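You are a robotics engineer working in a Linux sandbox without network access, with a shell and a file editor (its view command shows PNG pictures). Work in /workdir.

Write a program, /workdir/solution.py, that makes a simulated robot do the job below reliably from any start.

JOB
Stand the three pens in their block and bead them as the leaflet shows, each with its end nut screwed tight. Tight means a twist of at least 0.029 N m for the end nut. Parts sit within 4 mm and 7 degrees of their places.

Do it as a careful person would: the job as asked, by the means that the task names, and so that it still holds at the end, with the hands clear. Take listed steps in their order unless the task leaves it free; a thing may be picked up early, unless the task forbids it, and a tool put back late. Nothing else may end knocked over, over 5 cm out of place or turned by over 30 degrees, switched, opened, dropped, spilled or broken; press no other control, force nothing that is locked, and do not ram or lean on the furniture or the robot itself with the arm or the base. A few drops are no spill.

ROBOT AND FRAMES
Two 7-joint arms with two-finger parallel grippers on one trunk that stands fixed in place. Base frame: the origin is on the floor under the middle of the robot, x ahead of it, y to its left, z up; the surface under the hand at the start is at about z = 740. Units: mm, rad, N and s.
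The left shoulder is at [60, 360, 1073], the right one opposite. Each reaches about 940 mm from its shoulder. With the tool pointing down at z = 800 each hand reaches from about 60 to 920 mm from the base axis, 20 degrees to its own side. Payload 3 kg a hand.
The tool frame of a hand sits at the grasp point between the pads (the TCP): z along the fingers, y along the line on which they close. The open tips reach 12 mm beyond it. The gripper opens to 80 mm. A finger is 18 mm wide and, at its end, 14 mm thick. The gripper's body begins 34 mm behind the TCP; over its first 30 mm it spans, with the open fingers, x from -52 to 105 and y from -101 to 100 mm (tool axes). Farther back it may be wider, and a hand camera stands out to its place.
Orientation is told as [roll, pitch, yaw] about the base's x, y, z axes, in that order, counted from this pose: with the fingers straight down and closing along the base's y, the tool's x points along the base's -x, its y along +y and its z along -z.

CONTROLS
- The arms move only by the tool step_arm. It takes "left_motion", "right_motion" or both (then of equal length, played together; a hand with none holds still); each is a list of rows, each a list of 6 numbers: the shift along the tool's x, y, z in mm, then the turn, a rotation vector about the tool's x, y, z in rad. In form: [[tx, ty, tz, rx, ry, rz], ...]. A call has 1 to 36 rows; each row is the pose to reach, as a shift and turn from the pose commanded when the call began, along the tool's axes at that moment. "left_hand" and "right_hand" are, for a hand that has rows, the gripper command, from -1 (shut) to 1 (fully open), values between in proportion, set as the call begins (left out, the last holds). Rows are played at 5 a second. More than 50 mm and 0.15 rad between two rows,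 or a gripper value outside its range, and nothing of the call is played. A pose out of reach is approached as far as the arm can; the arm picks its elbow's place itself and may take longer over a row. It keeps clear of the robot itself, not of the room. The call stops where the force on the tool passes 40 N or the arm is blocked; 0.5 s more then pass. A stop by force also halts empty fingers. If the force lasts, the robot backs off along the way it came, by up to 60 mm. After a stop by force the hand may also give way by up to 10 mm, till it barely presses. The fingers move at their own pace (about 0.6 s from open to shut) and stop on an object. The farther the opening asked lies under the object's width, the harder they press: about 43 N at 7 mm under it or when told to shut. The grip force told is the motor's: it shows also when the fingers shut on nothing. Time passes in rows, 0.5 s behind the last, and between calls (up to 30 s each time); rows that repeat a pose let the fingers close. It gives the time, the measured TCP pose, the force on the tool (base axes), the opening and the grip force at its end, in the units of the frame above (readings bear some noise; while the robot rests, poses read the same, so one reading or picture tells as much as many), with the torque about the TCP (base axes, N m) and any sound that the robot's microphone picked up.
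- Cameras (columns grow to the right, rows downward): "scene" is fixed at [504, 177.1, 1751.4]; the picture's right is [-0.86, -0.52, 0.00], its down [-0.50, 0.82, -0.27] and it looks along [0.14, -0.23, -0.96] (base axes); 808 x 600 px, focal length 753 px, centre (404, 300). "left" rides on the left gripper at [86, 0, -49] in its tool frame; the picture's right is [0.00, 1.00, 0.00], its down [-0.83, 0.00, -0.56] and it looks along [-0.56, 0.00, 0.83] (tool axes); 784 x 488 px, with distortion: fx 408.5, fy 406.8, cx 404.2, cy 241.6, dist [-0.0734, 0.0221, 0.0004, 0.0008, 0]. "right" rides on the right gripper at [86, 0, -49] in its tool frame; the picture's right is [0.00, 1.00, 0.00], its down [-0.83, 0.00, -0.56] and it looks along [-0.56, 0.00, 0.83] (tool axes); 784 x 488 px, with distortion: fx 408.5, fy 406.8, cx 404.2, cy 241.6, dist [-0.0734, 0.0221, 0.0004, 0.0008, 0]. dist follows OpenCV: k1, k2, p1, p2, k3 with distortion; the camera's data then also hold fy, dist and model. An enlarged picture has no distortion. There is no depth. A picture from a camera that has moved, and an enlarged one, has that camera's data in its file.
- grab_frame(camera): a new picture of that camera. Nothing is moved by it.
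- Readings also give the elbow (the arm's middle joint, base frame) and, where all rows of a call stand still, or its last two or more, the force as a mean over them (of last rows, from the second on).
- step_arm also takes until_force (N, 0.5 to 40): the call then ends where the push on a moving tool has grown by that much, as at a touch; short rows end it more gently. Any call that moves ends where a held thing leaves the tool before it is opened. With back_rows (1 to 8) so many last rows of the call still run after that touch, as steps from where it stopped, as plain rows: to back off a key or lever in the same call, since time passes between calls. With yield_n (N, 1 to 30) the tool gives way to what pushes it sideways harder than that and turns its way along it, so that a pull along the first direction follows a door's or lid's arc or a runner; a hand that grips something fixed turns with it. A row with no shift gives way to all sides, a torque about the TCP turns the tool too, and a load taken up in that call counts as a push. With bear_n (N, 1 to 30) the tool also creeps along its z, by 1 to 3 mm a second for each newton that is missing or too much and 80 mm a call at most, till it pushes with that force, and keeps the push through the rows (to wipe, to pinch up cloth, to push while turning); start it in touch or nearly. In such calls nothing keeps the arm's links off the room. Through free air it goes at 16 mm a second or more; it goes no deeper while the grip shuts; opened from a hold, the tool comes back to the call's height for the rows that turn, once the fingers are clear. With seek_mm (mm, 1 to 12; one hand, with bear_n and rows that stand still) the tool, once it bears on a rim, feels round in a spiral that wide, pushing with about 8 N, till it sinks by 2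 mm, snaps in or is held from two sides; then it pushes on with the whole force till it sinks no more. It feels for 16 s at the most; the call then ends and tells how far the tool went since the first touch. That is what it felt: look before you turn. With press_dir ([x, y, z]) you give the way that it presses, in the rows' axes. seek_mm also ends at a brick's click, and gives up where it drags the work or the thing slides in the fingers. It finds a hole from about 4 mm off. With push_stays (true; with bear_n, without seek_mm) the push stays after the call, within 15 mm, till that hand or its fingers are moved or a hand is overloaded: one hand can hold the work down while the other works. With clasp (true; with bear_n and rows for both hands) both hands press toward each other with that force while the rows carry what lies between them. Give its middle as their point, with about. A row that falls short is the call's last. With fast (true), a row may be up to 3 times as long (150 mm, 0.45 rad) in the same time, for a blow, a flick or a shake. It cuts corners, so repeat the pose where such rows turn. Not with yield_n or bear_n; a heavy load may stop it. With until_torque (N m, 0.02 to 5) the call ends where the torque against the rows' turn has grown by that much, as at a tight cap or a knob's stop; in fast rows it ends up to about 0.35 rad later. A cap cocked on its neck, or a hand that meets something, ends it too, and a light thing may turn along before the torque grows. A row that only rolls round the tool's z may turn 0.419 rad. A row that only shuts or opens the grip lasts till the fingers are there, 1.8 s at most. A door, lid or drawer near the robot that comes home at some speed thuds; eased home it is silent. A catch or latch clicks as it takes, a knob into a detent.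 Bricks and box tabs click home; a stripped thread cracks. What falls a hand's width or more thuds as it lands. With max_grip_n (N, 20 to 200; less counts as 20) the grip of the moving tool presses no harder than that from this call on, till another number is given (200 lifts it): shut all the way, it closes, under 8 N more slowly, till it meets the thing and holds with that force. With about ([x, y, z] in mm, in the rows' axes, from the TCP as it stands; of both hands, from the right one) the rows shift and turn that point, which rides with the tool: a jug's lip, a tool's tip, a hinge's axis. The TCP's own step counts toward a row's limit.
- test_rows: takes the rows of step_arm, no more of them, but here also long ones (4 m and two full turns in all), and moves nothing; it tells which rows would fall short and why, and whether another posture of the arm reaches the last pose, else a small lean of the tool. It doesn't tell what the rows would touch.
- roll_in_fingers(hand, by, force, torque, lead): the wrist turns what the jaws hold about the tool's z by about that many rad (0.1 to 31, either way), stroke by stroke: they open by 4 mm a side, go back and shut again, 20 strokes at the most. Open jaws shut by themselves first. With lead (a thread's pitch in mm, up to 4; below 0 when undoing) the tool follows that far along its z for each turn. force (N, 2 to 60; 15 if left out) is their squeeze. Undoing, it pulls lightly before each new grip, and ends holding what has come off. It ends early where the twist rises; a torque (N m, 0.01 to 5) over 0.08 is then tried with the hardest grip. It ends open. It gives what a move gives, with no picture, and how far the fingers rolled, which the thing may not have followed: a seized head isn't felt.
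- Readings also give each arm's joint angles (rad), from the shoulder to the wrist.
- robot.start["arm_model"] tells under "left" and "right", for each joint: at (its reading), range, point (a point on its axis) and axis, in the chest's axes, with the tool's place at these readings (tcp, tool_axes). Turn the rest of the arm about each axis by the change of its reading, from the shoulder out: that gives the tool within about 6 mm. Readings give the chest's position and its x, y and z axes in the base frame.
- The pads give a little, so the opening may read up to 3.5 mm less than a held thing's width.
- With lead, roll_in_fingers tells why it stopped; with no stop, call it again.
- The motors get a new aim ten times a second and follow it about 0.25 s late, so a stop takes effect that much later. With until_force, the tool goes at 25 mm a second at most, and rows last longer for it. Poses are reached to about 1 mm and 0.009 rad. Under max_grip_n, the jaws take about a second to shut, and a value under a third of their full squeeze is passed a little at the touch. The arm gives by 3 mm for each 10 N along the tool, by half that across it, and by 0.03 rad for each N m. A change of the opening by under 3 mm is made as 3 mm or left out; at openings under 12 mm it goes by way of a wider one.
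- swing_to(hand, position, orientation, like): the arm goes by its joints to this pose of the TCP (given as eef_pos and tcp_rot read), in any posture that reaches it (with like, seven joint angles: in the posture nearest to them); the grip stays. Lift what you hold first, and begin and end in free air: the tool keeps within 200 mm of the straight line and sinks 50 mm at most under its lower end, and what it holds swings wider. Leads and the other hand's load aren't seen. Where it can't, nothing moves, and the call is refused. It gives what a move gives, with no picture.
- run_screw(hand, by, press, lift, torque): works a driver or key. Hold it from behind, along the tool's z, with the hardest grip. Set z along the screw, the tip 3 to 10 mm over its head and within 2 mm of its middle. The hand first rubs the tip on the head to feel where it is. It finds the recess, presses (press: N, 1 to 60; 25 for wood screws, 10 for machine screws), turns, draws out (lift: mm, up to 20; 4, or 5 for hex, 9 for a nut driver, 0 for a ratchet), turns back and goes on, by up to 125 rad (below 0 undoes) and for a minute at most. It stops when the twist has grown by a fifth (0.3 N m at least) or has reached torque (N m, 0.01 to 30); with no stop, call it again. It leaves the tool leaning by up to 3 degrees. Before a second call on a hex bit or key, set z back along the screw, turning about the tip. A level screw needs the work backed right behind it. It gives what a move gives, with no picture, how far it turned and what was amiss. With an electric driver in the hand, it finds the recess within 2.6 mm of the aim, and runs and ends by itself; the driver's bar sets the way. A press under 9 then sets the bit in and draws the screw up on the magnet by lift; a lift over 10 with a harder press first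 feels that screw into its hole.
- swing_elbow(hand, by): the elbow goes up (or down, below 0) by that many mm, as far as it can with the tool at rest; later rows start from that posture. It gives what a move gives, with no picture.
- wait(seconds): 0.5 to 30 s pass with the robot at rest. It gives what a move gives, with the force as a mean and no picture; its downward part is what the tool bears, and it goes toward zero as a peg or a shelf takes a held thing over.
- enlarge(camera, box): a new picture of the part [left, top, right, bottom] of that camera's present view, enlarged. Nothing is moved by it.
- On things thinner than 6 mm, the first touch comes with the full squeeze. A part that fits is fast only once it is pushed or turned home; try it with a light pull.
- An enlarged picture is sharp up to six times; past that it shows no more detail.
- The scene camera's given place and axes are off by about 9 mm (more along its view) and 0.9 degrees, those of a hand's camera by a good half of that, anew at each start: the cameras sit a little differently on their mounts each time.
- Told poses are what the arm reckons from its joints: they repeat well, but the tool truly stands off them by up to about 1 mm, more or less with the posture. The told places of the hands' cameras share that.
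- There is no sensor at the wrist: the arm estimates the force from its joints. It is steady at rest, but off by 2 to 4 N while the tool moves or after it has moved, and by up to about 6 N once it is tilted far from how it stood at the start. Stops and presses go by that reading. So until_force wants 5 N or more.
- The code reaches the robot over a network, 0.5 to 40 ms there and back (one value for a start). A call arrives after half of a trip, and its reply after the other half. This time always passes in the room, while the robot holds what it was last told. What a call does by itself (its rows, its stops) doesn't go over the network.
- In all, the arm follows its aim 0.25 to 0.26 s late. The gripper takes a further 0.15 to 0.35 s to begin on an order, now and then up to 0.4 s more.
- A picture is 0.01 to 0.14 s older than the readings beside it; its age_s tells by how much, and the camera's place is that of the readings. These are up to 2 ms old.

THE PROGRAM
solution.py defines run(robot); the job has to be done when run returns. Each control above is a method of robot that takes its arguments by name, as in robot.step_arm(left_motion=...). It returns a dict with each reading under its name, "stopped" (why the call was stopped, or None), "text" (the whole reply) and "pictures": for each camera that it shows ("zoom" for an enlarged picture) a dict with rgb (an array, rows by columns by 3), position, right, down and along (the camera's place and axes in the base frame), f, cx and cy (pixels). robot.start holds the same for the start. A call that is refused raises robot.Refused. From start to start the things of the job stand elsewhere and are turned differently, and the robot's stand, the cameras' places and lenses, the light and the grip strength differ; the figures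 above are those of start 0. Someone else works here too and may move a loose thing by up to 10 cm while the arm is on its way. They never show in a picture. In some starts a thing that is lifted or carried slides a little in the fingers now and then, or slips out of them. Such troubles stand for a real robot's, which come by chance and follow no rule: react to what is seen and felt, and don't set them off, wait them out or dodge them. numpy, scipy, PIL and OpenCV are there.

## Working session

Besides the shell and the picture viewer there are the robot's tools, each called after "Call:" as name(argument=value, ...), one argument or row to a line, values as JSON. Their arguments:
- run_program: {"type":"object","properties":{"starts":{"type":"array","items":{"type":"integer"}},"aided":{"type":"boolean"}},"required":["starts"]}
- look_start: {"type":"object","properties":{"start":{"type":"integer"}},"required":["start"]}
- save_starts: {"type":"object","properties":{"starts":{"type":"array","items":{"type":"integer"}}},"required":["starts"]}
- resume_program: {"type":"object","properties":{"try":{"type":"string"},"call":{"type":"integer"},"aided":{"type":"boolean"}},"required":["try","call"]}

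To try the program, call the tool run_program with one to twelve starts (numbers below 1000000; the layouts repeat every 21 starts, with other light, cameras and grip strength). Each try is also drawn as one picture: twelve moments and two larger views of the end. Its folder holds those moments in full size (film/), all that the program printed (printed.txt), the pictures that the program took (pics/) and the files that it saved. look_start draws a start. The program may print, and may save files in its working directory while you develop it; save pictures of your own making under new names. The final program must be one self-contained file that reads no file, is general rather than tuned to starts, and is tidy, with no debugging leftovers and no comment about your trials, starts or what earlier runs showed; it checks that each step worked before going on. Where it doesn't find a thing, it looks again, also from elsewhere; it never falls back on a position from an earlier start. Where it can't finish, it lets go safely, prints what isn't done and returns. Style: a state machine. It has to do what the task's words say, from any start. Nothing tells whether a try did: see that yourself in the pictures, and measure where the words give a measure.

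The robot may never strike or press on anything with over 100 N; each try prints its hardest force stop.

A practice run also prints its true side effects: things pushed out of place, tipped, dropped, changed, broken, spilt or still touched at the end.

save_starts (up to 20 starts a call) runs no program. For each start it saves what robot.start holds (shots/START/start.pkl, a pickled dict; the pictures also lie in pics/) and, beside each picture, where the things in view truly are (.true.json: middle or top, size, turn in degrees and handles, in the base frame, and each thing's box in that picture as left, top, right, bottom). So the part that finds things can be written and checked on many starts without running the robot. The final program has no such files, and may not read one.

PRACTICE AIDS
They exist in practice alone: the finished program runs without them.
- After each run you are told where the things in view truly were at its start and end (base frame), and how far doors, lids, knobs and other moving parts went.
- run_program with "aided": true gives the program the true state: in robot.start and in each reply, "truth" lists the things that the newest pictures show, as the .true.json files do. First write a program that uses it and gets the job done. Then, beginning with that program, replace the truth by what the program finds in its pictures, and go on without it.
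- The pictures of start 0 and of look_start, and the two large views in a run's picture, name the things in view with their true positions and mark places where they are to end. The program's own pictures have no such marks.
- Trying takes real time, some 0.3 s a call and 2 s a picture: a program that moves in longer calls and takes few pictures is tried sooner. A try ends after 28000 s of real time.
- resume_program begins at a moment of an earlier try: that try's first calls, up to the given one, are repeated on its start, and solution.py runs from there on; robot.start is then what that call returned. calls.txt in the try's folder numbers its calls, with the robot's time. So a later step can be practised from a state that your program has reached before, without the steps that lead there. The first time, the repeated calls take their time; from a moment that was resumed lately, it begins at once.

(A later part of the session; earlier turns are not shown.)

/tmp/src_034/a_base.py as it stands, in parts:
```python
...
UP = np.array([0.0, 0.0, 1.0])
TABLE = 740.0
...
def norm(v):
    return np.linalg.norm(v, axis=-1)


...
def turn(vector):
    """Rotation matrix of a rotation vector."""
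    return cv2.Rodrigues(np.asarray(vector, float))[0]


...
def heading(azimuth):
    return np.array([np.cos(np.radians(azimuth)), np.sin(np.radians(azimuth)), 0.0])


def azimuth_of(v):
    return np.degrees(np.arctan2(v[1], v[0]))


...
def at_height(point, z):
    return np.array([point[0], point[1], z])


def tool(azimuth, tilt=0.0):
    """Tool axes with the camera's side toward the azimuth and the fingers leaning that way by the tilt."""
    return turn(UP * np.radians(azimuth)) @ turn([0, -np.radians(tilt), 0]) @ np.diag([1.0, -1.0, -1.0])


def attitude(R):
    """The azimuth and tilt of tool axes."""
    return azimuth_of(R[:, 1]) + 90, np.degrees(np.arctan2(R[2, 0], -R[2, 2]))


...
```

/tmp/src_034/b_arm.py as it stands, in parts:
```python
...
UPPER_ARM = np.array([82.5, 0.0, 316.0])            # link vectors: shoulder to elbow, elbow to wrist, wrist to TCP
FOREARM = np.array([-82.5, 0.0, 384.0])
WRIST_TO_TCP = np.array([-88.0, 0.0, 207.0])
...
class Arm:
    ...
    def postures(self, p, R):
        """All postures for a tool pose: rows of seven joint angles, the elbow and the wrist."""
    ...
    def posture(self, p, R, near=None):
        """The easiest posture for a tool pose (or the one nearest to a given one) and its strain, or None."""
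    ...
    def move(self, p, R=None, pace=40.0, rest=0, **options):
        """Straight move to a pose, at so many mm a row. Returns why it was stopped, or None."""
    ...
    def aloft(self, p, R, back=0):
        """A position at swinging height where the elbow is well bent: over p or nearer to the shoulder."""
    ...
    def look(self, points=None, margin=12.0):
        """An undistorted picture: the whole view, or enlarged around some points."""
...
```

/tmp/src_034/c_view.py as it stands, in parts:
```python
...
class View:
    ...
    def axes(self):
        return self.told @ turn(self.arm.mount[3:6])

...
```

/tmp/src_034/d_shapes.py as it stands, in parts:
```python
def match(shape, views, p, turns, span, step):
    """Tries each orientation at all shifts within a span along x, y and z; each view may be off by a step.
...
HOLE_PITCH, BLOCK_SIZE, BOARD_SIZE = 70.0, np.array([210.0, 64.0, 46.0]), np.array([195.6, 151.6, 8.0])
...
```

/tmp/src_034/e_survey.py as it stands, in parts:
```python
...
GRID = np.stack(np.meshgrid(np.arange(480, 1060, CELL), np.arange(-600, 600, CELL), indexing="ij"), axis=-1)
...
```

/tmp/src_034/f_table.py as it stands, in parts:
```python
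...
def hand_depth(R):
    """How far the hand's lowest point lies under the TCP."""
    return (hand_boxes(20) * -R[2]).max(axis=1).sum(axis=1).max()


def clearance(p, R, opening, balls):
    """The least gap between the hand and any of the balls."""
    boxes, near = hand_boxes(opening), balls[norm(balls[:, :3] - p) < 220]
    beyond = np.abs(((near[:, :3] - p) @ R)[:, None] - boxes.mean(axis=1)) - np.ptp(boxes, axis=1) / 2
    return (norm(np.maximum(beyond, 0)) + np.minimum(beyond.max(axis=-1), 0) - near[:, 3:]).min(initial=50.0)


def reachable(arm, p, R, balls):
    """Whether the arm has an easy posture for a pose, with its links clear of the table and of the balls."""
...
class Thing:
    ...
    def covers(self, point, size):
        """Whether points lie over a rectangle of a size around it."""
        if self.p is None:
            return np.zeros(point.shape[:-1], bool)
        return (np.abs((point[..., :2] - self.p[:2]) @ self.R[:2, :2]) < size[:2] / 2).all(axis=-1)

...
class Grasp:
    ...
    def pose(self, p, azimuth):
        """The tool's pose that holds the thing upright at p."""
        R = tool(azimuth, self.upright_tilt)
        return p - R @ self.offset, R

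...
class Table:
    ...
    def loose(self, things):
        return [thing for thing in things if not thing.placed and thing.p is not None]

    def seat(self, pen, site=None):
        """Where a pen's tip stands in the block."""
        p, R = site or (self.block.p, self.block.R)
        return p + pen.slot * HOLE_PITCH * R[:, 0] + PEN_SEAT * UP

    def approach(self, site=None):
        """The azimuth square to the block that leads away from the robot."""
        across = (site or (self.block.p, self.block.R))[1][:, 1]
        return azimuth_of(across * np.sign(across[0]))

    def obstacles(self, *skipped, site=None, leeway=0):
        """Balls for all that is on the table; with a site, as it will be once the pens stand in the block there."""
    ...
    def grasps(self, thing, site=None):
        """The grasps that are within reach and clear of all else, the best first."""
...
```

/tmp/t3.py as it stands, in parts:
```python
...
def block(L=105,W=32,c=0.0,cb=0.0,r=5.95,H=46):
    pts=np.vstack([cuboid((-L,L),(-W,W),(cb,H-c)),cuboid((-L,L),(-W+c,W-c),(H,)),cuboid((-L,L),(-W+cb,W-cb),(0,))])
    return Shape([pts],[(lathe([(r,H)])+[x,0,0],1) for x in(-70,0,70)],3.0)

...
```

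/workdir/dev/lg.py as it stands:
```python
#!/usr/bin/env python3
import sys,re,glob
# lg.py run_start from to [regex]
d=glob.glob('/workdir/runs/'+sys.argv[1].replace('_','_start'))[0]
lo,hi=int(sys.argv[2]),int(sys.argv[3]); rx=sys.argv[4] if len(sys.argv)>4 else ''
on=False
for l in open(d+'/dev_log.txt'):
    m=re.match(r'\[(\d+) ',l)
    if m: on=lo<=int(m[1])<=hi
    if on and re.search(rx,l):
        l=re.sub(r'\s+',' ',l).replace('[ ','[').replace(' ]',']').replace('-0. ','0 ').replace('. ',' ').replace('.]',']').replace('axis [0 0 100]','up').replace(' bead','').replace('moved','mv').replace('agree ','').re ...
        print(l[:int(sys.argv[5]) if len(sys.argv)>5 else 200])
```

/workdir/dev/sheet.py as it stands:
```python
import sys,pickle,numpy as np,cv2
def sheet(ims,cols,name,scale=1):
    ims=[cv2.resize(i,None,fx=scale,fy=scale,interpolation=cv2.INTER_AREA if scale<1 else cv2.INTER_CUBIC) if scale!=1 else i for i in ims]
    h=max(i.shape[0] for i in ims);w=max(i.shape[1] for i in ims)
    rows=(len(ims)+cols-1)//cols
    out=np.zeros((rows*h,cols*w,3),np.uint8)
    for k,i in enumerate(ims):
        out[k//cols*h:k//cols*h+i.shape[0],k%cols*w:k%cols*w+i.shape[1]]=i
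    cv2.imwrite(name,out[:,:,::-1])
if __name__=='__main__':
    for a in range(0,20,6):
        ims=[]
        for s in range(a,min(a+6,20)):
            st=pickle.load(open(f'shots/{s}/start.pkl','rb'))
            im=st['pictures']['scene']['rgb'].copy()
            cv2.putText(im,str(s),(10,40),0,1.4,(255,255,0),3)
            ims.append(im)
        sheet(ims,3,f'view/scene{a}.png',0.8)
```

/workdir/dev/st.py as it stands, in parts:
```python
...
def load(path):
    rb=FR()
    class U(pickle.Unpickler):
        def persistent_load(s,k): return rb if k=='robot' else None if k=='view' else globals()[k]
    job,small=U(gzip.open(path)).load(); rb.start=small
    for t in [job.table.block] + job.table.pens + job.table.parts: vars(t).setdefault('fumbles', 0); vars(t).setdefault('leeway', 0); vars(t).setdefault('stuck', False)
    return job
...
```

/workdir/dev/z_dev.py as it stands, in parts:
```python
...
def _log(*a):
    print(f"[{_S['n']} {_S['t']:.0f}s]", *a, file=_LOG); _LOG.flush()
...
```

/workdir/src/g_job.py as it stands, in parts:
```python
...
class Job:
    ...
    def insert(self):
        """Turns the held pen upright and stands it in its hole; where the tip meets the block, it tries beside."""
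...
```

```bash
cd /workdir && python3 dev/lg.py 034_76 528 556 '' 170; echo; python3 dev/lg.py 034_76 264 276 '' 170; echo;  python3 dev/lg.py 034_76 584 720 'purple|orange|survey|miss' 170 | head -20
```

```text
[530 687s] loc 1 [669.5 -106.9 839.1] mv [-2.2 -2 -0.3] axis [-1.3 0 100] 0.78 | blue barrel err [-1.5 0.1 -0.9] t 1 
[530 687s] choose 
[530 687s] fetch orange round right [645.5 -398.7 753.5] [180 0] off [0 0 4.7] 
[533 694s] loc 1 [645.4 -398.4 748.8] mv [-0.1 0.3 0] up 0.88 | orange round err [-1.6 1.6 -1.2] t 0 
[538 700s] grip 20.2 
[538 700s] lift 
[539 700s] loc 1 [645.4 -398.7 748.8] mv [0 0.1 -0] axis [2.2 0 100] 0.80 | orange round err [-1.6 1.3 -1.2] t 0 
[541 701s] loc 1 [644.9 -398.3 779.1] mv [0 0.1 0.1] axis [1 0 100] 0.83 | orange round err [-1.1 0.7 -0.9] t 0 
[541 701s] thread orange round right [644.7 -398.8 753.5] [180.1 -0.3] off [-0.7 0 4.7] 
[547 706s] loc 2 [680.2 -174.3 841.1] mv [-1.7 0.3 -1.4] axis [-0.1 -0.4 100] 0.70 | black pen err [-1.8 0.7 19.1] t 0 
[548 706s] loc 1 [674 -130.1 934.2] mv [0 0 0.9] axis [2.6 0.1 100] 0.71 | orange round err [-1 0.9 -1.8] t 20 
[553 712s] STOP step_arm stopped in row 4 (right hand): until_force [680.2 -174.4 909] 

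[264 344s] loc 2 [769.3 -139.9 749] mv [-0.2 -0.1 -0.7] axis [58.8 75.8 28.3] 0.87 | green round err [-0.7 1.1 -1] t 107 
[264 344s] rec round [769.3 -139.9 749] mv [0.6 0.3 0.1] axis [58.8 75.8 28.3] 0.87 | green round err [-0.7 1.1 -1] t 107 
[264 344s] choose 
[264 344s] fetch green round right [769.8 -139.3 755.4] [52.2 -15] off [0.8 0 6.4] 
[268 353s] loc 1 [769.5 -140 749] mv [0.2 0 0] axis [58.8 75.8 28.3] 0.80 | green round err [-0.5 1 -1] t 107 
[272 358s] grip 20.2 
[272 358s] lift 
[273 358s] loc 1 [769.4 -139.8 748.8] mv [0 0 -0.2] axis [58.6 76.4 27.1] 0.85 | green round err [-0.6 1.2 -1.2] t 107 
[275 359s] loc 1 [769.7 -140.2 771.2] mv [0.1 0 -8] axis [58.5 74 33.2] 0.25 | green round err [-3.3 -1.2 19.2] t 91 
[275 359s] SETBACK the green round does not sit well in the fingers 
[275 359s] recover 
[276 359s] STOP step_arm stopped in row 1 (right hand): the held thing left the tool; the commanded pose is now the measured one [770.3 -139.4 785.7] 

[584 736s] SETBACK the orange round does not go onto the rod 
[594 750s] survey 
[636 802s] loc 2 [645.6 -395.3 748.4] mv [0.1 -0.1 -0.2] up 0.91 | orange round err [-1.4 0.7 -1.6] t 0 
[636 802s] rec round [645.6 -395.3 748.4] mv [1.6 -1.3 -4.6] up 0.91 | orange round err [-1.4 0.7 -1.6] t 0 
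[654 831s] survey 
[711 906s] survey 
```

```bash
cd /workdir && cat dev/rv.py; ls runs/034_start76/film; ls runs/034_start76/pics | wc -l; ls runs/034_start76/pics | head -5
```

```text
# views of a run
import sys,pickle,glob,os,numpy as np,cv2
sys.path.insert(0,'/workdir/dev')
from sheet import sheet
for f in sorted(glob.glob('/workdir/src/[a-y]_*.py')): exec(compile(open(f).read(),f,'exec'))
np.set_printoptions(precision=2, suppress=True, linewidth=170)
class FA: pass
class Run:
    def __init__(s,name):
        s.d=glob.glob('/workdir/runs/'+name+'*')[0] if not os.path.isdir('/workdir/runs/'+name) else '/workdir/runs/'+name
        s.P=pickle.load(open(s.d+'/pics.pkl','rb'))
        s.files=sorted(glob.glob(s.d+'/pics/*_zoom.png'),key=lambda f:int(os.path.basename(f).split('_')[0]))
    def view(s,i):
        d=s.P[i]; v=View.__new__(View); a=FA(); a.mount=d['mount'].copy(); a.gains=d['gains']; a.side=d['side']
        v.arm=a; v.rgb=cv2.imread(s.files[i])[:,:,::-1].copy(); v.told_f=d['f']; v.centre=d['centre']; v.size=np.array(v.rgb.shape[1::-1])
        v.told=d['told']; v.p=d['p']; v.R=d['R']; v.opening=d['opening']; v.images={}; v.fields={}; v.n=d['n']; v.i=i
        return v
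    def at(s,n,k=1):
        """the last k views up to call n"""
        idx=[i for i,d in enumerate(s.P) if d['n']<=n][-k:]
        return [s.view(i) for i in idx]
def draw(v,shape,p,R,im=None,col=(0,255,0)):
    im=v.rgb.copy() if im is None else im
    X,n=shape.outline(v,p,R)
    for u in v.project(X): cv2.circle(im,(int(round(u[0]*8)),int(round(u[1]*8))),8,col,-1,cv2.LINE_AA,3)
    return im
def show(ims,cols=2,sc=0.5,name='a'): sheet(ims,cols,f'/workdir/view/{name}.png',sc)
if __name__=='__main__':
    r=Run(sys.argv[1]); ims=[]
    for a in sys.argv[4:]:
        n,k=(a.split(':')+['1'])[:2]
        for v in r.at(int(n),int(k)):
            im=v.rgb.copy(); cv2.putText(im,str(v.n),(5,25),0,0.9,(255,255,0),2); ims.append(im)
    show(ims,int(sys.argv[2]),float(sys.argv[3]))
00_0s.png
01_36s.png
02_84s.png
03_137s.png
04_219s.png
05_305s.png
06_469s.png
07_645s.png
08_794s.png
09_934s.png
10_1160s.png
11_1296s.png
598
000_left.json
000_left.png
000_right.json
000_right.png
000_scene.json
```

```bash
cd /workdir && python3 dev/rv.py 034_start68 2 0.7 391:2 395:1 452:1
```

```text
(no output)
```

View /workdir/view/a.png

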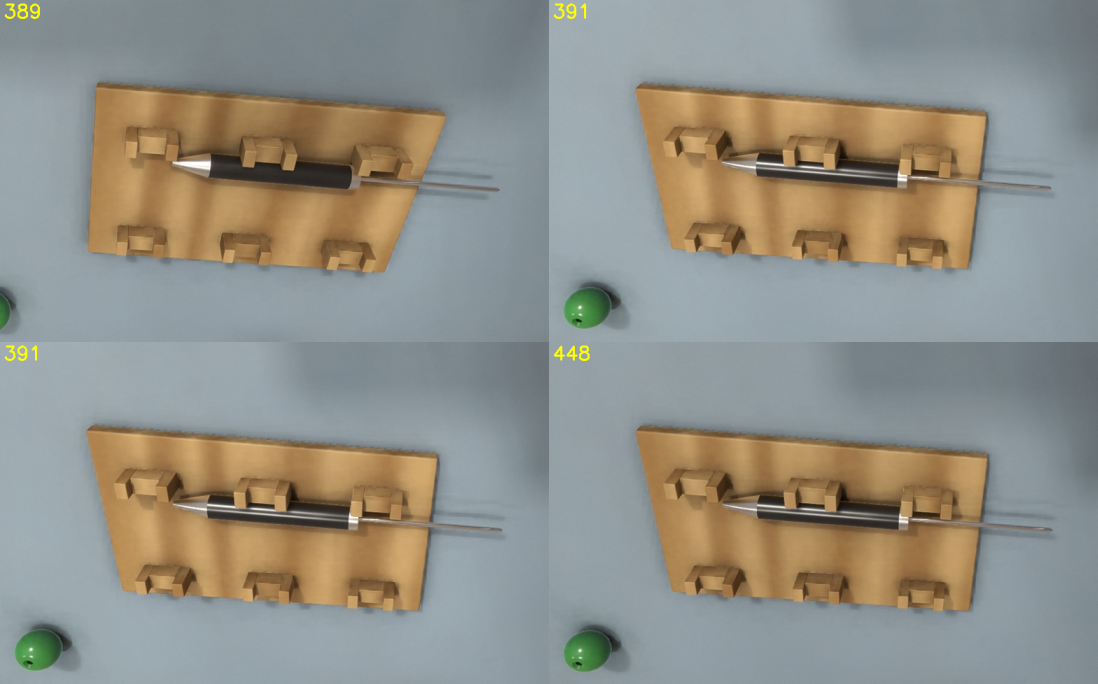

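```bash
cd /workdir && for d in runs/02[0-9]_* runs/034_*; do if [ -f $d/dev_log.txt ]; then n=$(grep -c "left the tool" $d/dev_log.txt); l=$(tail -1 $d/calls.txt | cut -d' ' -f1); f=$(head -1 $d/dev_log.txt | cut -c1-8); echo "$(basename $d) calls $l first $f slips $n $(grep -c 'thud' $d/dev_log.txt)"; fi; done | awk '$3>400' ; grep -h "STOP.*left the tool" runs/0[0-2]*/dev_log.txt | cut -c1-150
```

```text
020_start2 calls 738 first [0 0s] s slips 0 0
020_start5 calls 551 first [0 0s] s slips 0 0
022_start2 calls 693 first [0 0s] s slips 0 0
023_start2 calls 821 first [687 0s] slips 0 0
025_start11 calls 1323 first [0 0s] s slips 0 0
025_start14 calls 515 first [0 0s] s slips 0 0
025_start16 calls 1363 first [0 0s] s slips 0 0
025_start19 calls 1236 first [0 0s] s slips 0 0
025_start2 calls 1014 first [0 0s] s slips 0 0
025_start3 calls 536 first [0 0s] s slips 0 0
027_start10 calls 1471 first [0 0s] s slips 0 0
027_start11 calls 1072 first [0 0s] s slips 0 0
027_start13 calls 931 first [0 0s] s slips 2 1
027_start14 calls 650 first [0 0s] s slips 0 0
027_start16 calls 1057 first [0 0s] s slips 0 1
027_start2 calls 958 first [0 0s] s slips 0 0
027_start20 calls 933 first [0 0s] s slips 0 0
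027_start3 calls 1056 first [0 0s] s slips 0 0
028_start13 calls 888 first [396 0s] slips 0 0
029_start0 calls 893 first [0 0s] s slips 0 0
029_start1 calls 1149 first [0 0s] s slips 0 0
029_start15 calls 925 first [0 0s] s slips 0 0
029_start16 calls 852 first [0 0s] s slips 0 0
029_start17 calls 682 first [0 0s] s slips 0 0
029_start18 calls 904 first [0 0s] s slips 0 0
029_start3 calls 1004 first [0 0s] s slips 0 0
029_start4 calls 1769 first [0 0s] s slips 0 0
029_start7 calls  first [0 0s] s slips 0 0
029_start8 calls 949 first [0 0s] s slips 0 0
034_start65 calls 593 first [0 0s] s slips 2 2
034_start67 calls 1038 first [0 0s] s slips 0 0
034_start68 calls 1065 first [0 0s] s slips 2 1
034_start69 calls 977 first [0 0s] s slips 0 0
034_start70 calls 1042 first [0 0s] s slips 0 0
034_start72 calls 1005 first [0 0s] s slips 0 0
034_start75 calls 894 first [0 0s] s slips 0 0
034_start76 calls 1016 first [0 0s] s slips 1 1
034_start77 calls 983 first [0 0s] s slips 0 0
034_start78 calls 1191 first [0 0s] s slips 2 1
034_start80 calls 973 first [0 0s] s slips 0 0
034_start83 calls 919 first [0 0s] s slips 0 0
[259 365s]   STOP step_arm stopped in row 1 (right hand): the held thing left the tool; the commanded pose is now the measured one [ 766.8 -204.4  846tail: cannot open 'runs/029_start7/calls.txt' for reading: No such file or directory
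```

```bash
cd /workdir && cat > dev/slides.py <<'E'
import re,glob,sys
# in-hand measurements: print where the held thing moved
for d in sorted(glob.glob('/workdir/runs/029_*')+glob.glob('/workdir/runs/034_*')+glob.glob('/workdir/runs/025_*')):
    st=None; out=[]; nl=0
    for l in open(d+'/dev_log.txt'):
        m=re.match(r'\[(\d+) (\d+)s\] (\S+)(.*)',l)
        if not m: continue
        if not l.split('] ',1)[1].startswith(' '):
            st=m[3]; nl+= st=='lift'
            continue
        m2=re.match(r'\[(\d+) (\d+)s\]\s+locate 1 \[(.*?)\] moved \[(.*?)\] axis \[(.*?)\] agree (\S+) \| (.*?) err \[(.*?)\]',l)
    for l in open(d+'/dev_log.txt'):
        m=re.match(r'\[(\d+) (\d+)s\] (\S+)',l)
        if m: st=m[3]; k=0; nl2=st; continue
        m2=re.match(r'\[(\d+) (\d+)s\]\s+locate 1 \[(.*?)\] moved \[(.*?)\] axis \[(.*?)\] agree (\S+) \| (.*?) err \[(.*?)\]',l)
        if m2 and st in('lift','insert','thread'):
            mv=[float(x) for x in m2[4].split()]; z=float(m2[3].split()[2])
            if (st!='thread' or z>905) and sum(x*x for x in mv)**.5>2.2: out.append(f"{m2[1]}:{st}:{m2[7][:12]}:{mv}:{m2[6]}")
    print(d.split('/')[-1],nl,out)
E
python3 dev/slides.py
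```

```text
025_start11 0 ['241:insert:pink pen:[4.4, 0.4, -3.4]:0.72', '438:insert:pink pen:[-4.9, -1.2, -7.9]:0.77', '468:insert:teal pen:[-1.6, 0.1, 5.9]:0.68', '652:insert:teal pen:[3.7, -0.5, -1.2]:0.77']
025_start14 0 ['281:insert:teal pen:[2.4, 0.1, -0.6]:0.72']
025_start16 0 ['234:insert:pink pen:[-9.7, -0.7, 4.1]:0.66', '506:insert:teal pen:[-3.7, -0.2, 1.8]:0.70', '727:insert:teal pen:[-2.6, -0.4, 1.6]:0.75', '946:insert:teal pen:[-2.3, -0.2, 1.4]:0.71']
025_start19 0 []
025_start2 0 []
025_start3 0 []
029_start0 0 []
029_start1 0 []
029_start15 0 []
029_start16 0 []
029_start17 0 []
029_start18 0 []
029_start3 0 []
029_start4 0 []
029_start7 0 []
029_start8 0 []
034_start65 6 ['316:insert:pink pen:[2.2, 0.5, -0.5]:0.77']
034_start67 21 ['438:insert:black pen:[-2.4, -0.1, 0.0]:0.75']
034_start68 7 []
034_start69 18 []
034_start70 23 ['395:insert:pink pen:[-3.2, -0.1, -0.1]:0.76', '447:lift:black pen:[0.7, 0.3, 2.5]:0.78']
034_start72 21 ['405:lift:pink pen:[-0.2, 0.0, -2.9]:0.56', '414:insert:pink pen:[2.7, 0.8, -0.1]:0.75']
034_start75 18 []
034_start76 12 ['275:lift:green round :[0.1, -0.0, -8.0]:0.25', '395:insert:pink pen:[-2.5, -0.0, -0.3]:0.74', '418:lift:teal pen:[0.9, -0.8, 2.1]:0.77', '466:insert:black pen:[-4.2, 0.2, -0.0]:0.75']
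034_start77 19 ['191:lift:blue barrel :[0.0, 0.0, 6.6]:0.23', '338:lift:black pen:[0.8, -0.3, 2.1]:0.75']
034_start78 19 ['453:lift:black pen:[1.9, 0.3, 2.8]:0.76']
034_start80 19 ['363:lift:pink pen:[0.9, 0.1, -16.5]:0.77', '428:lift:black pen:[3.5, -0.3, -1.7]:0.81']
034_start83 18 []
```

```bash
cd /workdir && cat dev/st.py; ls runs/034_start78/states | sort -n | awk -F_ '$1>740' | head -12; python3 dev/lg.py 034_78 755 830 'SETB|STOP|fetch|SOUND|NOTE|set_down|thread|nut' 170 | head -30
```

```text
# load a saved state offline
import sys,gzip,pickle,glob; sys.path.insert(0,'/workdir/dev')
from rv import *
class FR:
    class Refused(Exception): pass
def load(path):
    rb=FR()
    class U(pickle.Unpickler):
        def persistent_load(s,k): return rb if k=='robot' else None if k=='view' else globals()[k]
    job,small=U(gzip.open(path)).load(); rb.start=small
    for t in [job.table.block] + job.table.pens + job.table.parts: vars(t).setdefault('fumbles', 0); vars(t).setdefault('leeway', 0); vars(t).setdefault('stuck', False)
    return job
def state(run,n):
    fs=sorted(glob.glob(f'/workdir/runs/{run}/states/*.pkl'),key=lambda f:(int(os.path.basename(f).split('_')[0]),os.path.getmtime(f)))
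    f=[f for f in fs if int(os.path.basename(f).split('_')[0])<=n][-1]; print(os.path.basename(f)); return load(f)
747_choose.pkl
747_fetch.pkl
760_lift.pkl
764_thread.pkl
766_recover.pkl
773_survey.pkl
817_choose.pkl
817_recover.pkl
821_survey.pkl
855_choose.pkl
855_recover.pkl
858_survey.pkl
[761 957s] loc 1 [743.9 -217.8 756.4] mv [0 0 0.1] axis [2.1 0 100] 0.82 | end nut err [0.9 0.2 0.4] t 0 
[764 960s] loc 1 [743.6 -217.8 785.9] mv [0 0 -0.3] axis [3.9 0 99.9] 0.72 | end nut err [0.6 0.2 -0.1] t 0 
[764 960s] thread steel nut right [744.5 -217.6 761.5] [194.8 0.1] off [0.6 0 5.2] 
[766 963s] STOP step_arm stopped in row 5 (right hand): the held thing left the tool; the commanded pose is now the measured one [720.1 -58.3 934.7] 
[766 963s] SOUND heard: thud 
[766 963s] SETBACK the right arm did not get to [713 -10 935]: stopped in row 5 (right hand): the held thing left the tool; the commanded pose is now the measured one 
[797 1001s] loc 2 [670.7 96.2 900.5] mv [-0.3 0.1 1.9] axis [-4.1 1.5 99.9] 0.73 | end nut err [-0.3 0.2 -0.5] t 2 
[817 1026s] loc 2 [783.9 6.3 747.2] mv [-0.1 0.3 0.7] axis [65.1 75.9 -0] 0.79 | end nut err [-0.1 1.3 0.2] t 90 
[817 1026s] rec nut [783.9 6.3 747.2] mv [1.9 2.3 -5.8] axis [65.1 75.9 -0] 0.79 | end nut err [-0.1 1.3 0.2] t 90 
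[817 1026s] SETBACK there is no way to take hold of the next thing 
```

```bash
cd /workdir && cat dev/mc.py
```

```text
# offline planner test from saved first-choose states, with noise and disturbances
import os; os.environ['OMP_NUM_THREADS']=os.environ['OPENBLAS_NUM_THREADS']='1'
import sys,time; sys.path.insert(0,'/workdir/dev')
from st import *
cv2.setNumThreads(1)
first={}
for d in sorted(glob.glob('/workdir/runs/0*_start*')):
    fs=sorted(glob.glob(d+'/states/*_choose.pkl'),key=lambda f:int(os.path.basename(f).split('_')[0]))
    if fs and int(os.path.basename(fs[0]).split('_')[0])<260 and int(os.path.basename(d)[:3])>=25: first[int(d.split('start')[1])%21]=fs[0]
def disturb(T,th,rng):
    for _ in range(200):
        p=th.p+rng.uniform(30,100)*heading(rng.uniform(0,360)); p[2]+=0
        if T.inside[cell_of(p)]<15 or p[0]>920: continue
        if gap_on_table(np.r_[p,11][None],T.obstacles(th))>2:
            p[2]=TABLE+(HALF_HEIGHT[th.kind] if th.upright else WIDTH[th.kind]/2); th.p=p; th.R=turn(UP*rng.uniform(-1,1))@th.R; return
def sim(l,seed):
    rng=np.random.default_rng(seed*100+l); J=load(first[l]); T=J.table; out=[]; t0=time.time(); worst=0
    for t in T.parts+T.pens+[T.block]: t.p=t.p+np.r_[rng.normal(0,0.4,2),0]*(seed>0)
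    hit=rng.integers(0,14) if seed else -1
    try:
        for n in range(45):
            t1=time.time(); st=J.choose(); worst=max(worst,time.time()-t1)
            if st.__name__!='fetch': break
            g=J.grasp; th=g.thing; az,tilt=attitude(g.R); pur=J.purpose.__name__
            if n>=hit>=0 and isinstance(th,Part): hit=-1; disturb(T,th,rng); out.append('DIST %s>%s'%(str(th)[:8],th.p[:2].round())); continue
            th.moves+=1
            if isinstance(th,Part) and seed: g.axes=turn([0,rng.normal(0,0.04),0])@g.axes
            if pur=='thread' and T.threading_azimuth(g) is None: pur='set_down'
            if pur=='set_down':
                pose=T.setting_down(g)
                if pose is None: out.append('NOROOM '+str(th)); continue
                p,R=pose; th.p,th.R=p+R@g.offset,R@g.axes; res=np.degrees(np.arccos(min(abs(th.axis[2]),1)))
                if th.kind=='block': th.p[2]=740; out.append('BLOCK>%s/%.0f'%(th.p[:2].round(),T.approach()))
                else:
                    out.append('mv:%s.%s.%.0f'%(str(th)[:8].replace(' ','_'),g.arm.side[0],res))
                    tw=th.settled(th.p,th.R,res<26); th.p,th.R=tw.p,tw.R
                    if th.kind!='nut' and th.axis[2]<0: th.R=pointing(-th.axis)
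            else:
                th.placed=True
                if th.kind=='pen': th.p,th.R=T.seat(th),np.eye(3)
        else: out.append('ENDLESS')
    except Setback as e: out.append('SETBACK '+str(e))
    bad=any(k in ' '.join(out) for k in('SETBACK','ENDLESS','NOROOM'))
    lee=max(t.leeway for t in T.parts+T.pens)
    print('BAD' if bad else 'ok ',l,seed,' '.join(out),'lee',lee,'%.0fs worst %.0fs'%(time.time()-t0,worst),flush=True)
if __name__=='__main__':
    seeds=[int(s) for s in sys.argv[1].split(',')]
    for seed in seeds:
        for l in (map(int,sys.argv[2:]) if sys.argv[2:] else sorted(first)): sim(l,seed)
```

```bash
cd /workdir && cat > /tmp/t1.py <<'E'
import sys; sys.path.insert(0,'/workdir/dev')
from st import *
J=load('/workdir/runs/034_start78/states/817_choose.pkl'); T=J.table
print(T.block.p,T.approach(),[ (str(p),p.p,p.moves) for p in T.loose(T.parts)])
ins=T.inside>0; print('table',GRID[ins].min(0),GRID[ins].max(0)); print('leaflet',T.leaflet.min(0),T.leaflet.max(0)); print('board',T.board.p,'cradle',T.cradle.p)
nut=T.loose(T.parts)[0]
print(len(list(T.grasps(nut))))
balls=T.obstacles(nut); anchor=nut.anchor
for arm in J.arms:
  for tilt in (-24,-12,0,12,24,34,45):
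    row=''
    for az in range(0,360,15):
        R=tool(az,tilt); p=at_height(anchor,TABLE+1.5+hand_depth(R))
        c=clearance(p,R,23,balls[balls[:,2]+balls[:,3]>741])>0.5
        po,s=arm.posture(p,R)
        row+='c' if not c else 'r' if s>6 else 'l' if not reachable(arm,p,R,balls) else 'u' if not reachable(arm,p+170*UP,R,balls) else '#'
    print(arm.side,'%3d'%tilt,row)
E
python3 /tmp/t1.py
```

```text
[685.45  25.01 739.1 ] 8.000336404447602 [('steel nut', array([783.89,   6.32, 747.22]), 1), ('steel nut', array([ 794.39, -265.28,  756.7 ]), 0)]
table [ 542. -538.] [1058.  598.]
leaflet [ 936. -108.  746.    6.] [1008.  312.  854.    6.]
board [ 743.55 -193.51  740.  ] cradle [704. 356. 740.]
0
left -24 rrccccccccccccccccccccrr
left -12 rrrrccccccccccccccccccrr
left   0 rrrccccccccccccccccccccr
left  12 cccccccccccccccccccccccc
left  24 cccccccccccccccccccccccc
left  34 ccccccccccccrrcccccccccc
left  45 ccccccccccccrrrccccccccc
right -24 rrccccccccccccccccccccrr
right -12 rrrrccccccccccccccccccrr
right   0 rrrccccccccccccccccccccr
right  12 cccccccccccccccccccccccc
right  24 cccccccccccccccccccccccc
right  34 ccccccccccccrrcccccccccc
right  45 ccccccccccccrrrccccccccc
```

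```bash
cd /workdir && nproc && cat > dev/dead.py <<'E'
import os; os.environ['OMP_NUM_THREADS']=os.environ['OPENBLAS_NUM_THREADS']='1'
import sys; sys.path.insert(0,'/workdir/dev')
from st import *
J=load('/workdir/runs/034_start78/states/817_choose.pkl'); T=J.table
x0,y0,az=map(float,sys.argv[1:4]); T.block.p=np.array([x0,y0,740]); T.block.R=turn(UP*np.radians(az-90)); T.site=(T.block.p,T.block.R)
nut=T.loose(T.parts)[0]; T.board.p=T.board.p+[0,-150,0]; T.loose(T.parts)[1].p=None
print(J.left.limits)
for x in range(880,545,-15):
    row=''
    for y in range(int(y0)+240,int(y0)-250,-15):
        nut.p=np.array([x,y,746.5])
        if T.block.covers(nut.p,BLOCK_SIZE+13): row+='B'; continue
        g=next(T.grasps(nut),None)
        row+='.' if g else '#'
    print(x,row)
E
for a in "685 25 8" "640 25 8"; do python3 dev/dead.py $a > "/tmp/dead_${a// /_}.txt" & done; wait; paste /tmp/dead_685_25_8.txt /tmp/dead_640_25_8.txt
```

```text
2
[[-2.86  2.86]	[[-2.86  2.86]
 [-1.73  1.73]	 [-1.73  1.73]
 [-2.86  2.86]	 [-2.86  2.86]
 [ 0.1   3.04]	 [ 0.1   3.04]
 [-2.86  2.86]	 [-2.86  2.86]
 [-0.58  3.12]	 [-0.58  3.12]
 [-3.65  2.08]]	 [-3.65  2.08]]
880 ......####################.......	880 ..........###############........
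865 .........###############.........	865 ..........##.##########..........
850 ..........############...........	850 ...............#######...........
835 ..............#########..........	835 ................####.............
820 ................#######..........	820 ..................#..............
805 ...............########..........	805 .................................
790 .............#.#######...........	790 .................................
775 .............#########...........	775 .................................
760 ..............#######............	760 ...................#.............
745 ................#####............	745 ..................#..............
730 .............######BBBBB.........	730 .................................
715 ............BBBBBBBBBBBB.........	715 .................................
700 .........BBBBBBBBBBBBBBB.........	700 .................................
685 .........BBBBBBBBBBBBBBB.........	685 ..................#BBBBB.........
670 .........BBBBBBBBBBBBBBB.........	670 ............BBBBBBBBBBBB.........
655 .........BBBBBBBBBBBB............	655 .........BBBBBBBBBBBBBBB.........
640 .........BBBBB#..................	640 .........BBBBBBBBBBBBBBB.........
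625 .................................	625 .........BBBBBBBBBBBBBBB.........
610 .................................	610 .........BBBBBBBBBBBB............
595 .................................	595 .........BBBBB#..................
580 .................................	580 .................................
565 .................................	565 .................................
550 .................................	550 .................................
```

```bash
cd /workdir && python3 dev/lg.py 027_13 240 330 'SETB|STOP|fetch|SOUND|NOTE|set_down|thread|rec |grip' 170 | head -20; echo; python3 dev/lg.py 034_80 355 372 '' 170
```

```text
[242 339s] fetch green round right [872 -147.8 756.1] [13.7 24] off [-1.3 0 6] 
[255 358s] set_down green round right [872 -147.4 756.7] [13.6 23.5] off [-1.6 0 6.5] 
[259 365s] STOP step_arm stopped in row 1 (right hand): the held thing left the tool; the commanded pose is now the measured one [766.8 -204.4 846.5] 
[259 365s] SOUND heard: thud 
[259 365s] SETBACK the right arm did not get to [717 -232 846]: stopped in row 1 (right hand): the held thing left the tool; the commanded pose is now the measured one 

[355 477s] loc 1 [855.9 386.6 761.1] mv [1.4 -0.3 -0] axis [99.3 -11.6 0.4] 0.84 | pink pen err [0.9 0.6 2.1] t 90 
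[360 483s] grip 9.8 
[360 483s] lift 
[361 483s] loc 1 [872.7 384.5 760] mv [-0.6 -0.2 -0.3] axis [99.3 -11.6 -0.6] 0.80 | pink pen err [17.7 -1.5 1] t 90 
[363 484s] loc 1 [872.6 385.1 788.6] mv [0.9 0.1 -16.5] axis [97.9 -11.6 16.9] 0.77 | pink pen err [17.6 -1.9 3.6] t 80 
[363 484s] insert pink pen left [839.8 388.5 761.7] [-6.8 0.2] off [-57 0.1 18.4] 
[370 495s] fit 2 [600.3 -46.7 740.2] mv [-0.5 0.8 1] az -89.8 share 0.84 
[370 495s] loc 2 [600.3 -46.7 763.4] mv [-0.5 0.8 1] up 0.93 | pen block err [0.3 0.3 0.4] t 0 
[372 496s] loc 1 [540.5 23.2 897.7] mv [0 0 0.1] axis [-0.2 0.3 100] 0.77 | pink pen err [-0.5 0.2 17.7] t 1 
```

```bash
cd /workdir && cat > dev/fk.py <<'E'
import sys; sys.path.insert(0,'/workdir/dev')
from st import *
def fk(arm,q):
    m=-arm.sign; Z=lambda a:turn([0,0,a]); Y=lambda a:turn([0,a,0])
    r3=Z(m*q[0])@Y(q[1])@Z(m*q[2]); e=arm.shoulder+r3@UPPER_ARM; r4=r3@Y(q[3]); w=e+r4@FOREARM
    r6=r4@Z(m*q[4])@Y(q[5]); return w+r6@WRIST_TO_TCP, r6@Z(-arm.sign*q[6]), w, e
E
cat > /tmp/t2.py <<'E'
import sys; sys.path.insert(0,'/workdir/dev')
from fk import *
J=load('/workdir/runs/034_start65/states/341_insert.pkl'); T=J.table; a=J.left; g=J.grasp
print(a.p,a.joints,fk(a,a.joints)[0])
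ap=T.approach(); p,R=g.pose(T.seat(g.thing)+58*UP-60*heading(ap),ap); p=p-45*R[:,1]
s=a.aloft(a.p,a.R); e=a.aloft(p,R); print(s,e,p)
def path(s,R0,e,R):
    q0=a.posture(s,R0,a.joints)[0][:7]; q1=a.posture(e,R)[0][:7]; print(q0,q1)
    for t in np.linspace(0,1,9):
        P,Q,w,el=fk(a,q0+t*(q1-q0)); print(P.round(),'z',Q[:,2].round(1),'pen',(Q@g.axes[:,2]).round(1),'wrist',w.round())
path(s,a.R,e,R)
path(np.array([700,200,1000.]),a.R,np.array([740,200,1000.]),R)
E
python3 /tmp/t2.py
```

```text
[703.1 301.  793. ] [ 0.    0.78  0.09  1.62 -0.04  0.95 -2.96] [703.11 301.61 793.26]
[ 703.1  301.  1020. ] [ 617.58   75.34 1020.  ] [617.58  75.34 862.92]
[-0.    0.47  0.1   1.51 -0.01  1.37 -2.96] [ 0.79  0.17 -0.19  2.26 -2.12  0.86 -0.59]
[ 703.  301. 1020.] z [-0.2 -0.  -1. ] pen [1.  0.1 0. ] wrist [ 660.  314. 1240.]
[ 695.  305. 1011.] z [-0.1  0.3 -1. ] pen [1.  0.2 0.1] wrist [ 641.  271. 1226.]
[ 694.  302. 1012.] z [-0.   0.5 -0.9] pen [0.9 0.2 0.3] wrist [ 618.  234. 1213.]
[ 695.  287. 1020.] z [ 0.2  0.6 -0.7] pen [0.8 0.1 0.5] wrist [ 591.  200. 1199.]
[ 697.  261. 1029.] z [ 0.4  0.7 -0.6] pen [ 0.7 -0.   0.7] wrist [ 562.  171. 1186.]
[ 693.  222. 1037.] z [ 0.6  0.7 -0.5] pen [ 0.5 -0.1  0.9] wrist [ 530.  147. 1173.]
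[ 680.  175. 1039.] z [ 0.8  0.6 -0.3] pen [ 0.3 -0.2  1. ] wrist [ 497.  127. 1160.]
[ 655.  124. 1033.] z [ 0.9  0.4 -0.2] pen [ 0.1 -0.1  1. ] wrist [ 462.  112. 1147.]
[ 618.   75. 1020.] z [ 1.   0.1 -0.2] pen [ 0. -0.  1.] wrist [ 426.  101. 1135.]
[ 0.13  0.53  0.12  1.47  0.01  1.34 -2.82] [ 0.3   0.35 -0.01  2.02 -2.48  0.69 -0.44]
[ 700.  200. 1000.] z [-0.2 -0.  -1. ] pen [1.  0.1 0. ] wrist [ 659.  225. 1220.]
[713. 246. 993.] z [-0.1  0.3 -1. ] pen [1.  0.2 0.2] wrist [ 648.  221. 1207.]
[730. 279. 998.] z [ 0.1  0.5 -0.9] pen [0.9 0.2 0.4] wrist [ 637.  217. 1193.]
[ 748.  295. 1011.] z [ 0.3  0.6 -0.7] pen [0.7 0.1 0.7] wrist [ 624.  215. 1181.]
[ 764.  295. 1024.] z [ 0.5  0.7 -0.6] pen [ 0.5 -0.   0.8] wrist [ 611.  213. 1168.]
[ 773.  280. 1032.] z [ 0.7  0.6 -0.4] pen [ 0.3 -0.1  0.9] wrist [ 597.  212. 1156.]
[ 773.  255. 1032.] z [ 0.8  0.5 -0.3] pen [ 0.1 -0.1  1. ] wrist [ 583.  213. 1144.]
[ 762.  226. 1021.] z [ 0.9  0.3 -0.2] pen [ 0.  -0.1  1. ] wrist [ 567.  213. 1132.]
[ 740.  200. 1000.] z [ 1.   0.1 -0.2] pen [ 0. -0.  1.] wrist [ 551.  215. 1121.]
```

```bash
cd /workdir && cat > /tmp/t3.py <<'E'
import sys; sys.path.insert(0,'/workdir/dev')
from fk import *
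J=load('/workdir/runs/034_start65/states/341_insert.pkl'); T=J.table; a=J.left; g=J.grasp
for P in ([700,450,860],[800,250,860],[620,220,860]):
  for az in (8,):
    P=np.array(P,float); q=a.posture(P,tool(az,-12))[0]; print(P,az)
    for el in range(0,91,15):
        R=tool(az,g.upright_tilt-90+el)@turn(g.axes[:,2]*0.7*np.sin(np.radians(2*el)))
        rows=a.postures(P,R); q=rows[np.argmin(norm(rows[:,:7]-q[:7]))]; b,s=a.posture(P,R)
        print(el,q[:7],'wz %.0f'%q[12],'depth %.0f'%hand_depth(R),'| best',b[:7] if b is not None else None,'%.1f'%s)
E
python3 /tmp/t3.py
```

```text
[700. 450. 860.] 8
0 [-0.21  0.67  0.08  1.62 -0.06  1.07 -3.11] wz 1081 depth 14 | best [-0.21  0.67  0.08  1.62 -0.06  1.07 -3.11] 0.6
15 [ 0.01  0.58 -0.1   1.84 -0.43  0.76 -2.68] wz 1063 depth 20 | best [ 0.01  0.58 -0.1   1.84 -0.43  0.76 -2.68] 0.5
30 [ 0.24  0.58 -0.31  1.92 -0.8   0.66 -2.14] wz 1046 depth 40 | best [ 0.04  0.56 -0.08  1.9  -0.94  0.73 -2.06] 0.7
45 [ 0.43  0.61 -0.51  1.98 -1.08  0.55 -1.67] wz 1035 depth 53 | best [ 0.14  0.56 -0.18  1.96 -1.26  0.69 -1.6 ] 0.9
60 [ 0.75  0.78 -0.92  2.02 -1.4   0.21 -1.09] wz 1034 depth 49 | best [ 0.03  0.53 -0.09  2.02 -1.74  0.63 -1.09] 1.4
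75 [ 0.46  0.6  -0.56  2.04 -2.48  0.47 -0.19] wz 1030 depth 40 | best [-0.1   0.51  0.01  2.09 -2.46  0.65 -0.48] 2.4
90 [ 0.35  0.59 -0.47  2.19 -3.1   0.93  0.24] wz 987 depth 44 | best None inf
[800. 250. 860.] 8
0 [ 0.14  1.08 -0.02  0.89  0.08  1.38 -2.89] wz 1080 depth 14 | best [ 0.14  1.08 -0.02  0.89  0.08  1.38 -2.89] 0.8
15 [ 0.35  0.95 -0.19  1.16 -0.19  1.13 -2.6 ] wz 1065 depth 20 | best [ 0.29  0.95 -0.1   1.16 -0.28  1.14 -2.57] 0.6
30 [ 0.52  0.96 -0.35  1.27 -0.42  1.03 -2.24] wz 1041 depth 40 | best [ 0.39  0.93 -0.17  1.26 -0.59  1.07 -2.17] 0.6
45 [ 0.66  0.96 -0.5   1.39 -0.55  0.89 -1.92] wz 1020 depth 53 | best [ 0.46  0.9  -0.22  1.37 -0.81  0.99 -1.81] 0.7
60 [ 0.82  0.96 -0.71  1.59 -0.69  0.57 -1.6 ] wz 1004 depth 49 | best [ 0.49  0.83 -0.27  1.54 -1.13  0.77 -1.42] 0.9
75 [ 1.11  1.29 -1.17  1.77 -0.63 -0.04 -1.27] wz 982 depth 40 | best [ 0.31  0.76 -0.09  1.67 -1.87  0.67 -0.84] 1.5
90 [ 1.17  1.88 -1.44  1.85  0.   -0.59 -1.31] wz 926 depth 44 | best [ 0.41  0.76 -0.23  1.76 -2.63  0.72 -0.16] 2.9
[620. 220. 860.] 8
0 [ 0.18  0.48  0.05  1.95  0.06  0.91 -2.82] wz 1080 depth 14 | best [ 0.18  0.48  0.05  1.95  0.06  0.91 -2.82] 0.5
15 [ 0.4   0.45 -0.09  2.02 -0.39  0.83 -2.32] wz 1073 depth 20 | best [ 0.4   0.45 -0.09  2.02 -0.39  0.83 -2.32] 0.5
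30 [ 0.57  0.49 -0.19  2.02 -0.72  0.91 -1.85] wz 1059 depth 40 | best [ 0.45  0.48 -0.06  2.01 -0.78  0.94 -1.81] 0.6
45 [ 0.74  0.51 -0.32  2.05 -0.92  0.9  -1.49] wz 1044 depth 53 | best [ 0.59  0.49 -0.17  2.05 -0.99  0.95 -1.45] 0.8
60 [ 0.91  0.5  -0.5   2.16 -1.22  0.75 -1.09] wz 1034 depth 49 | best [ 0.64  0.46 -0.21  2.15 -1.33  0.86 -1.06] 1.0
75 [ 0.86  0.46 -0.46  2.25 -1.87  0.73 -0.52] wz 1023 depth 40 | best [ 0.61  0.42 -0.2   2.26 -1.91  0.83 -0.55] 1.6
90 [ 0.9   0.49 -0.49  2.37 -2.5   0.96 -0.01] wz 989 depth 44 | best [ 0.46  0.43 -0.07  2.39 -2.55  1.07 -0.16] 2.7
```

```bash
cd /workdir && cat > dev/exp.py <<'E'
L=job.left; g=job.grasp; T=job.table
def tr(tag):
    L.look(); _log(tag,L.p,np.array(attitude(L.R)),(L.joints*100).round(),'w',L.width,[(t['centre'],t['tilt']) for t in _S['truth'] if t['name']=='teal pen'])
def mv(p,R,**k):
    s=L.move(np.array(p,float),R,**k)
    if s: tr('stopped'); L.move(np.array(p,float),R,**k)
mv(L.p+15*UP,L.R)
for P,off in (([620,470,860],40),([800,470,860],40),([800,280,860],40),([620,330,860],40),([800,470,860],55),([700,400,860],30)):
    az=azimuth_of(P-L.shoulder)+off
    mv(at_height(P,L.p[2]),tool(az,-12),pace=20); tr('start')
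    mv(P,tool(az,33)); tr('mid'); mv(P,tool(az,78)); tr('end')
    b=L.posture(L.p,L.R)[0]; _log('  best',None if b is None else (b[:7]*100).round())
    mv(P,tool(az,-12))
E
echo /workdir/runs/034_start65/states/341_insert.pkl exp > dev/resume.txt
```

```text
(no output)
```

Call:
resume_program(
  try="runs/034_start65",
  call=341,
  aided=true,
)

```text
start 65: the program ran to its end; ended at 503 s after 43 calls; force stops 0; side effects: bp teal pen is still touched; picture: runs/035_start65/film.png
truly, at the start (base frame, mm): pen block middle [740.0, 60.0, 763.0], turned -90.0 degrees; pink pen middle [716.0, 352.0, 759.0], turned -85.0 degrees; white round bead middle [616.0, -182.0, 750.0], turned -64.0 degrees; red diamond bead middle [640.0, -121.0, 750.0], turned -36.0 degrees; yellow round bead middle [842.0, -4.0, 750.0], turned -24.0 degrees; teal pen middle [720.0, 301.0, 759.0], turned -85.0 degrees; blue barrel bead middle [787.0, -376.0, 750.0], turned -138.0 degrees; white diamond bead middle [827.0, -75.0, 750.0], turned 94.0 degrees; green round bead middle [660.0, -35.0, 750.0], turned 77.0 degrees; black pen middle [712.0, 401.0, 759.0], turned -85.0 degrees; orange round bead middle [832.0, -399.0, 750.0], turned 154.0 degrees; purple barrel bead middle [601.0, -21.0, 750.0], turned -171.0 degrees; pink diamond bead middle [706.0, -240.0, 758.0], turned -88.0 degrees; end nut middle [756.0, -238.0, 756.0], turned -88.0 degrees; end nut middle [754.0, -190.0, 756.0], turned -88.0 degrees; end nut middle [800.0, -270.0, 754.0], turned -89.0 degrees
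truly, at the end (base frame, mm): pen block middle [685.0, 38.0, 763.0], turned -83.0 degrees; pink pen middle [675.0, 107.0, 822.0], turned -93.0 degrees; white round bead middle [616.0, -182.0, 750.0], turned -64.0 degrees; red diamond bead middle [640.0, -121.0, 750.0], turned -36.0 degrees; yellow round bead middle [588.0, 39.0, 750.0], turned -24.0 degrees; teal pen middle [714.0, 409.0, 855.0], turned -56.0 degrees; blue barrel bead middle [787.0, -376.0, 750.0], turned -138.0 degrees; white diamond bead middle [827.0, -75.0, 750.0], turned 94.0 degrees; green round bead middle [606.0, -81.0, 750.0], turned 77.0 degrees; black pen middle [712.0, 402.0, 759.0], turned -85.0 degrees; orange round bead middle [832.0, -399.0, 750.0], turned 154.0 degrees; purple barrel bead middle [601.0, -21.0, 750.0], turned -171.0 degrees; pink diamond bead middle [706.0, -240.0, 758.0], turned -88.0 degrees; end nut middle [756.0, -238.0, 756.0], turned -88.0 degrees; end nut middle [754.0, -190.0, 756.0], turned -88.0 degrees; end nut middle [723.0, -358.0, 748.0], turned -89.0 degrees
```

```bash
cd /workdir && python3 dev/lg.py 035_65 0 2000 '' 190
```

```text
[344 449s] start [620.9 469.6 809.1] [51 -11.7] [-18 55 -4 200 22 77 -263] w 9.7 [([631.0, 482.0, 806.0], 90)] 
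[346 451s] mid [620.3 470.4 858.8] [51 33] [74 56 -91 238 -41 0 -184] w 9.7 [([629.0, 481.0, 868.0], 48)] 
[348 452s] end [620.1 469.4 860.9] [51.3 78.1] [139 167 -120 245 7 -22 -132] w 9.7 [([622.0, 472.0, 877.0], 3)] 
[348 452s] best [8 47 -4 233 -210 116 -30] 
[351 458s] start [800 471.1 858.9] [48.5 -11.7] [-16 102 -4 100 17 129 -253] w 9.7 [([811.0, 484.0, 854.0], 94)] 
[353 460s] mid [800.1 470.7 860.2] [48.5 32.6] [32 82 -51 169 -21 32 -209] w 9.7 [([810.0, 482.0, 868.0], 50)] 
[355 462s] end [800.4 468.9 859.4] [48.6 78.1] [98 168 -133 180 -11 -1 -130] w 9.7 [([803.0, 472.0, 876.0], 5)] 
[355 462s] best [22 83 -27 168 -195 86 -52] 
[358 468s] start [799.3 280.4 859.5] [33.6 -12.1] [2 100 9 104 6 127 -250] w 9.7 [([813.0, 289.0, 855.0], 95)] 
[360 470s] mid [800.3 279.4 860.5] [34 33.3] [50 78 -43 170 -40 33 -195] w 9.7 [([813.0, 288.0, 869.0], 49)] 
[362 472s] end [800.1 279.6 860.4] [33.8 77.6] [122 162 -134 180 -43 -1 -103] w 9.7 [([804.0, 282.0, 877.0], 5)] 
[362 472s] best [45 81 -23 170 -197 87 -52] 
[365 477s] start [621.2 329.6 858.6] [37 -11.5] [-8 43 10 205 12 83 -256] w 9.7 [([634.0, 340.0, 854.0], 94)] 
[367 479s] mid [619.7 330.5 860.5] [37.1 32.7] [74 43 -73 233 -105 13 -135] w 9.7 [([632.0, 340.0, 869.0], 50)] 
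[369 481s] end [619.9 330.1 860.1] [36.4 78.2] [139 96 -110 229 -186 51 3] w 9.7 [([624.0, 333.0, 876.0], 4)] 
[369 481s] best [39 45 -9 236 -211 115 -26] 
[372 488s] start [798.2 471 861.1] [63.5 -11.7] [-21 97 3 109 14 121 -228] w 9.7 [([806.0, 486.0, 857.0], 94)] 
[374 489s] mid [801.3 469.7 860.2] [63.8 33.1] [29 83 -46 159 -36 53 -173] w 9.7 [([808.0, 483.0, 868.0], 50)] 
[376 491s] end [799.8 470.5 860.9] [63.4 77.8] [84 134 -110 163 -71 48 -96] w 9.7 [([802.0, 475.0, 877.0], 5)] 
[376 491s] best [58 104 -71 157 -127 76 -73] 
[379 496s] start [700.4 400.2 859.3] [34.1 -12.1] [-18 64 11 167 4 101 -266] w 9.7 [([714.0, 409.0, 855.0], 95)] 
[381 498s] mid [699.8 399.8 860.5] [33.3 32.8] [48 58 -59 214 -60 3 -192] w 9.7 [([712.0, 408.0, 869.0], 50)] 
[383 500s] end [700.2 400 860.6] [33.7 78] [129 172 -123 225 18 -42 -150] w 9.7 [([704.0, 403.0, 877.0], 5)] 
[383 500s] best [23 56 -15 214 -232 98 -26] 
```

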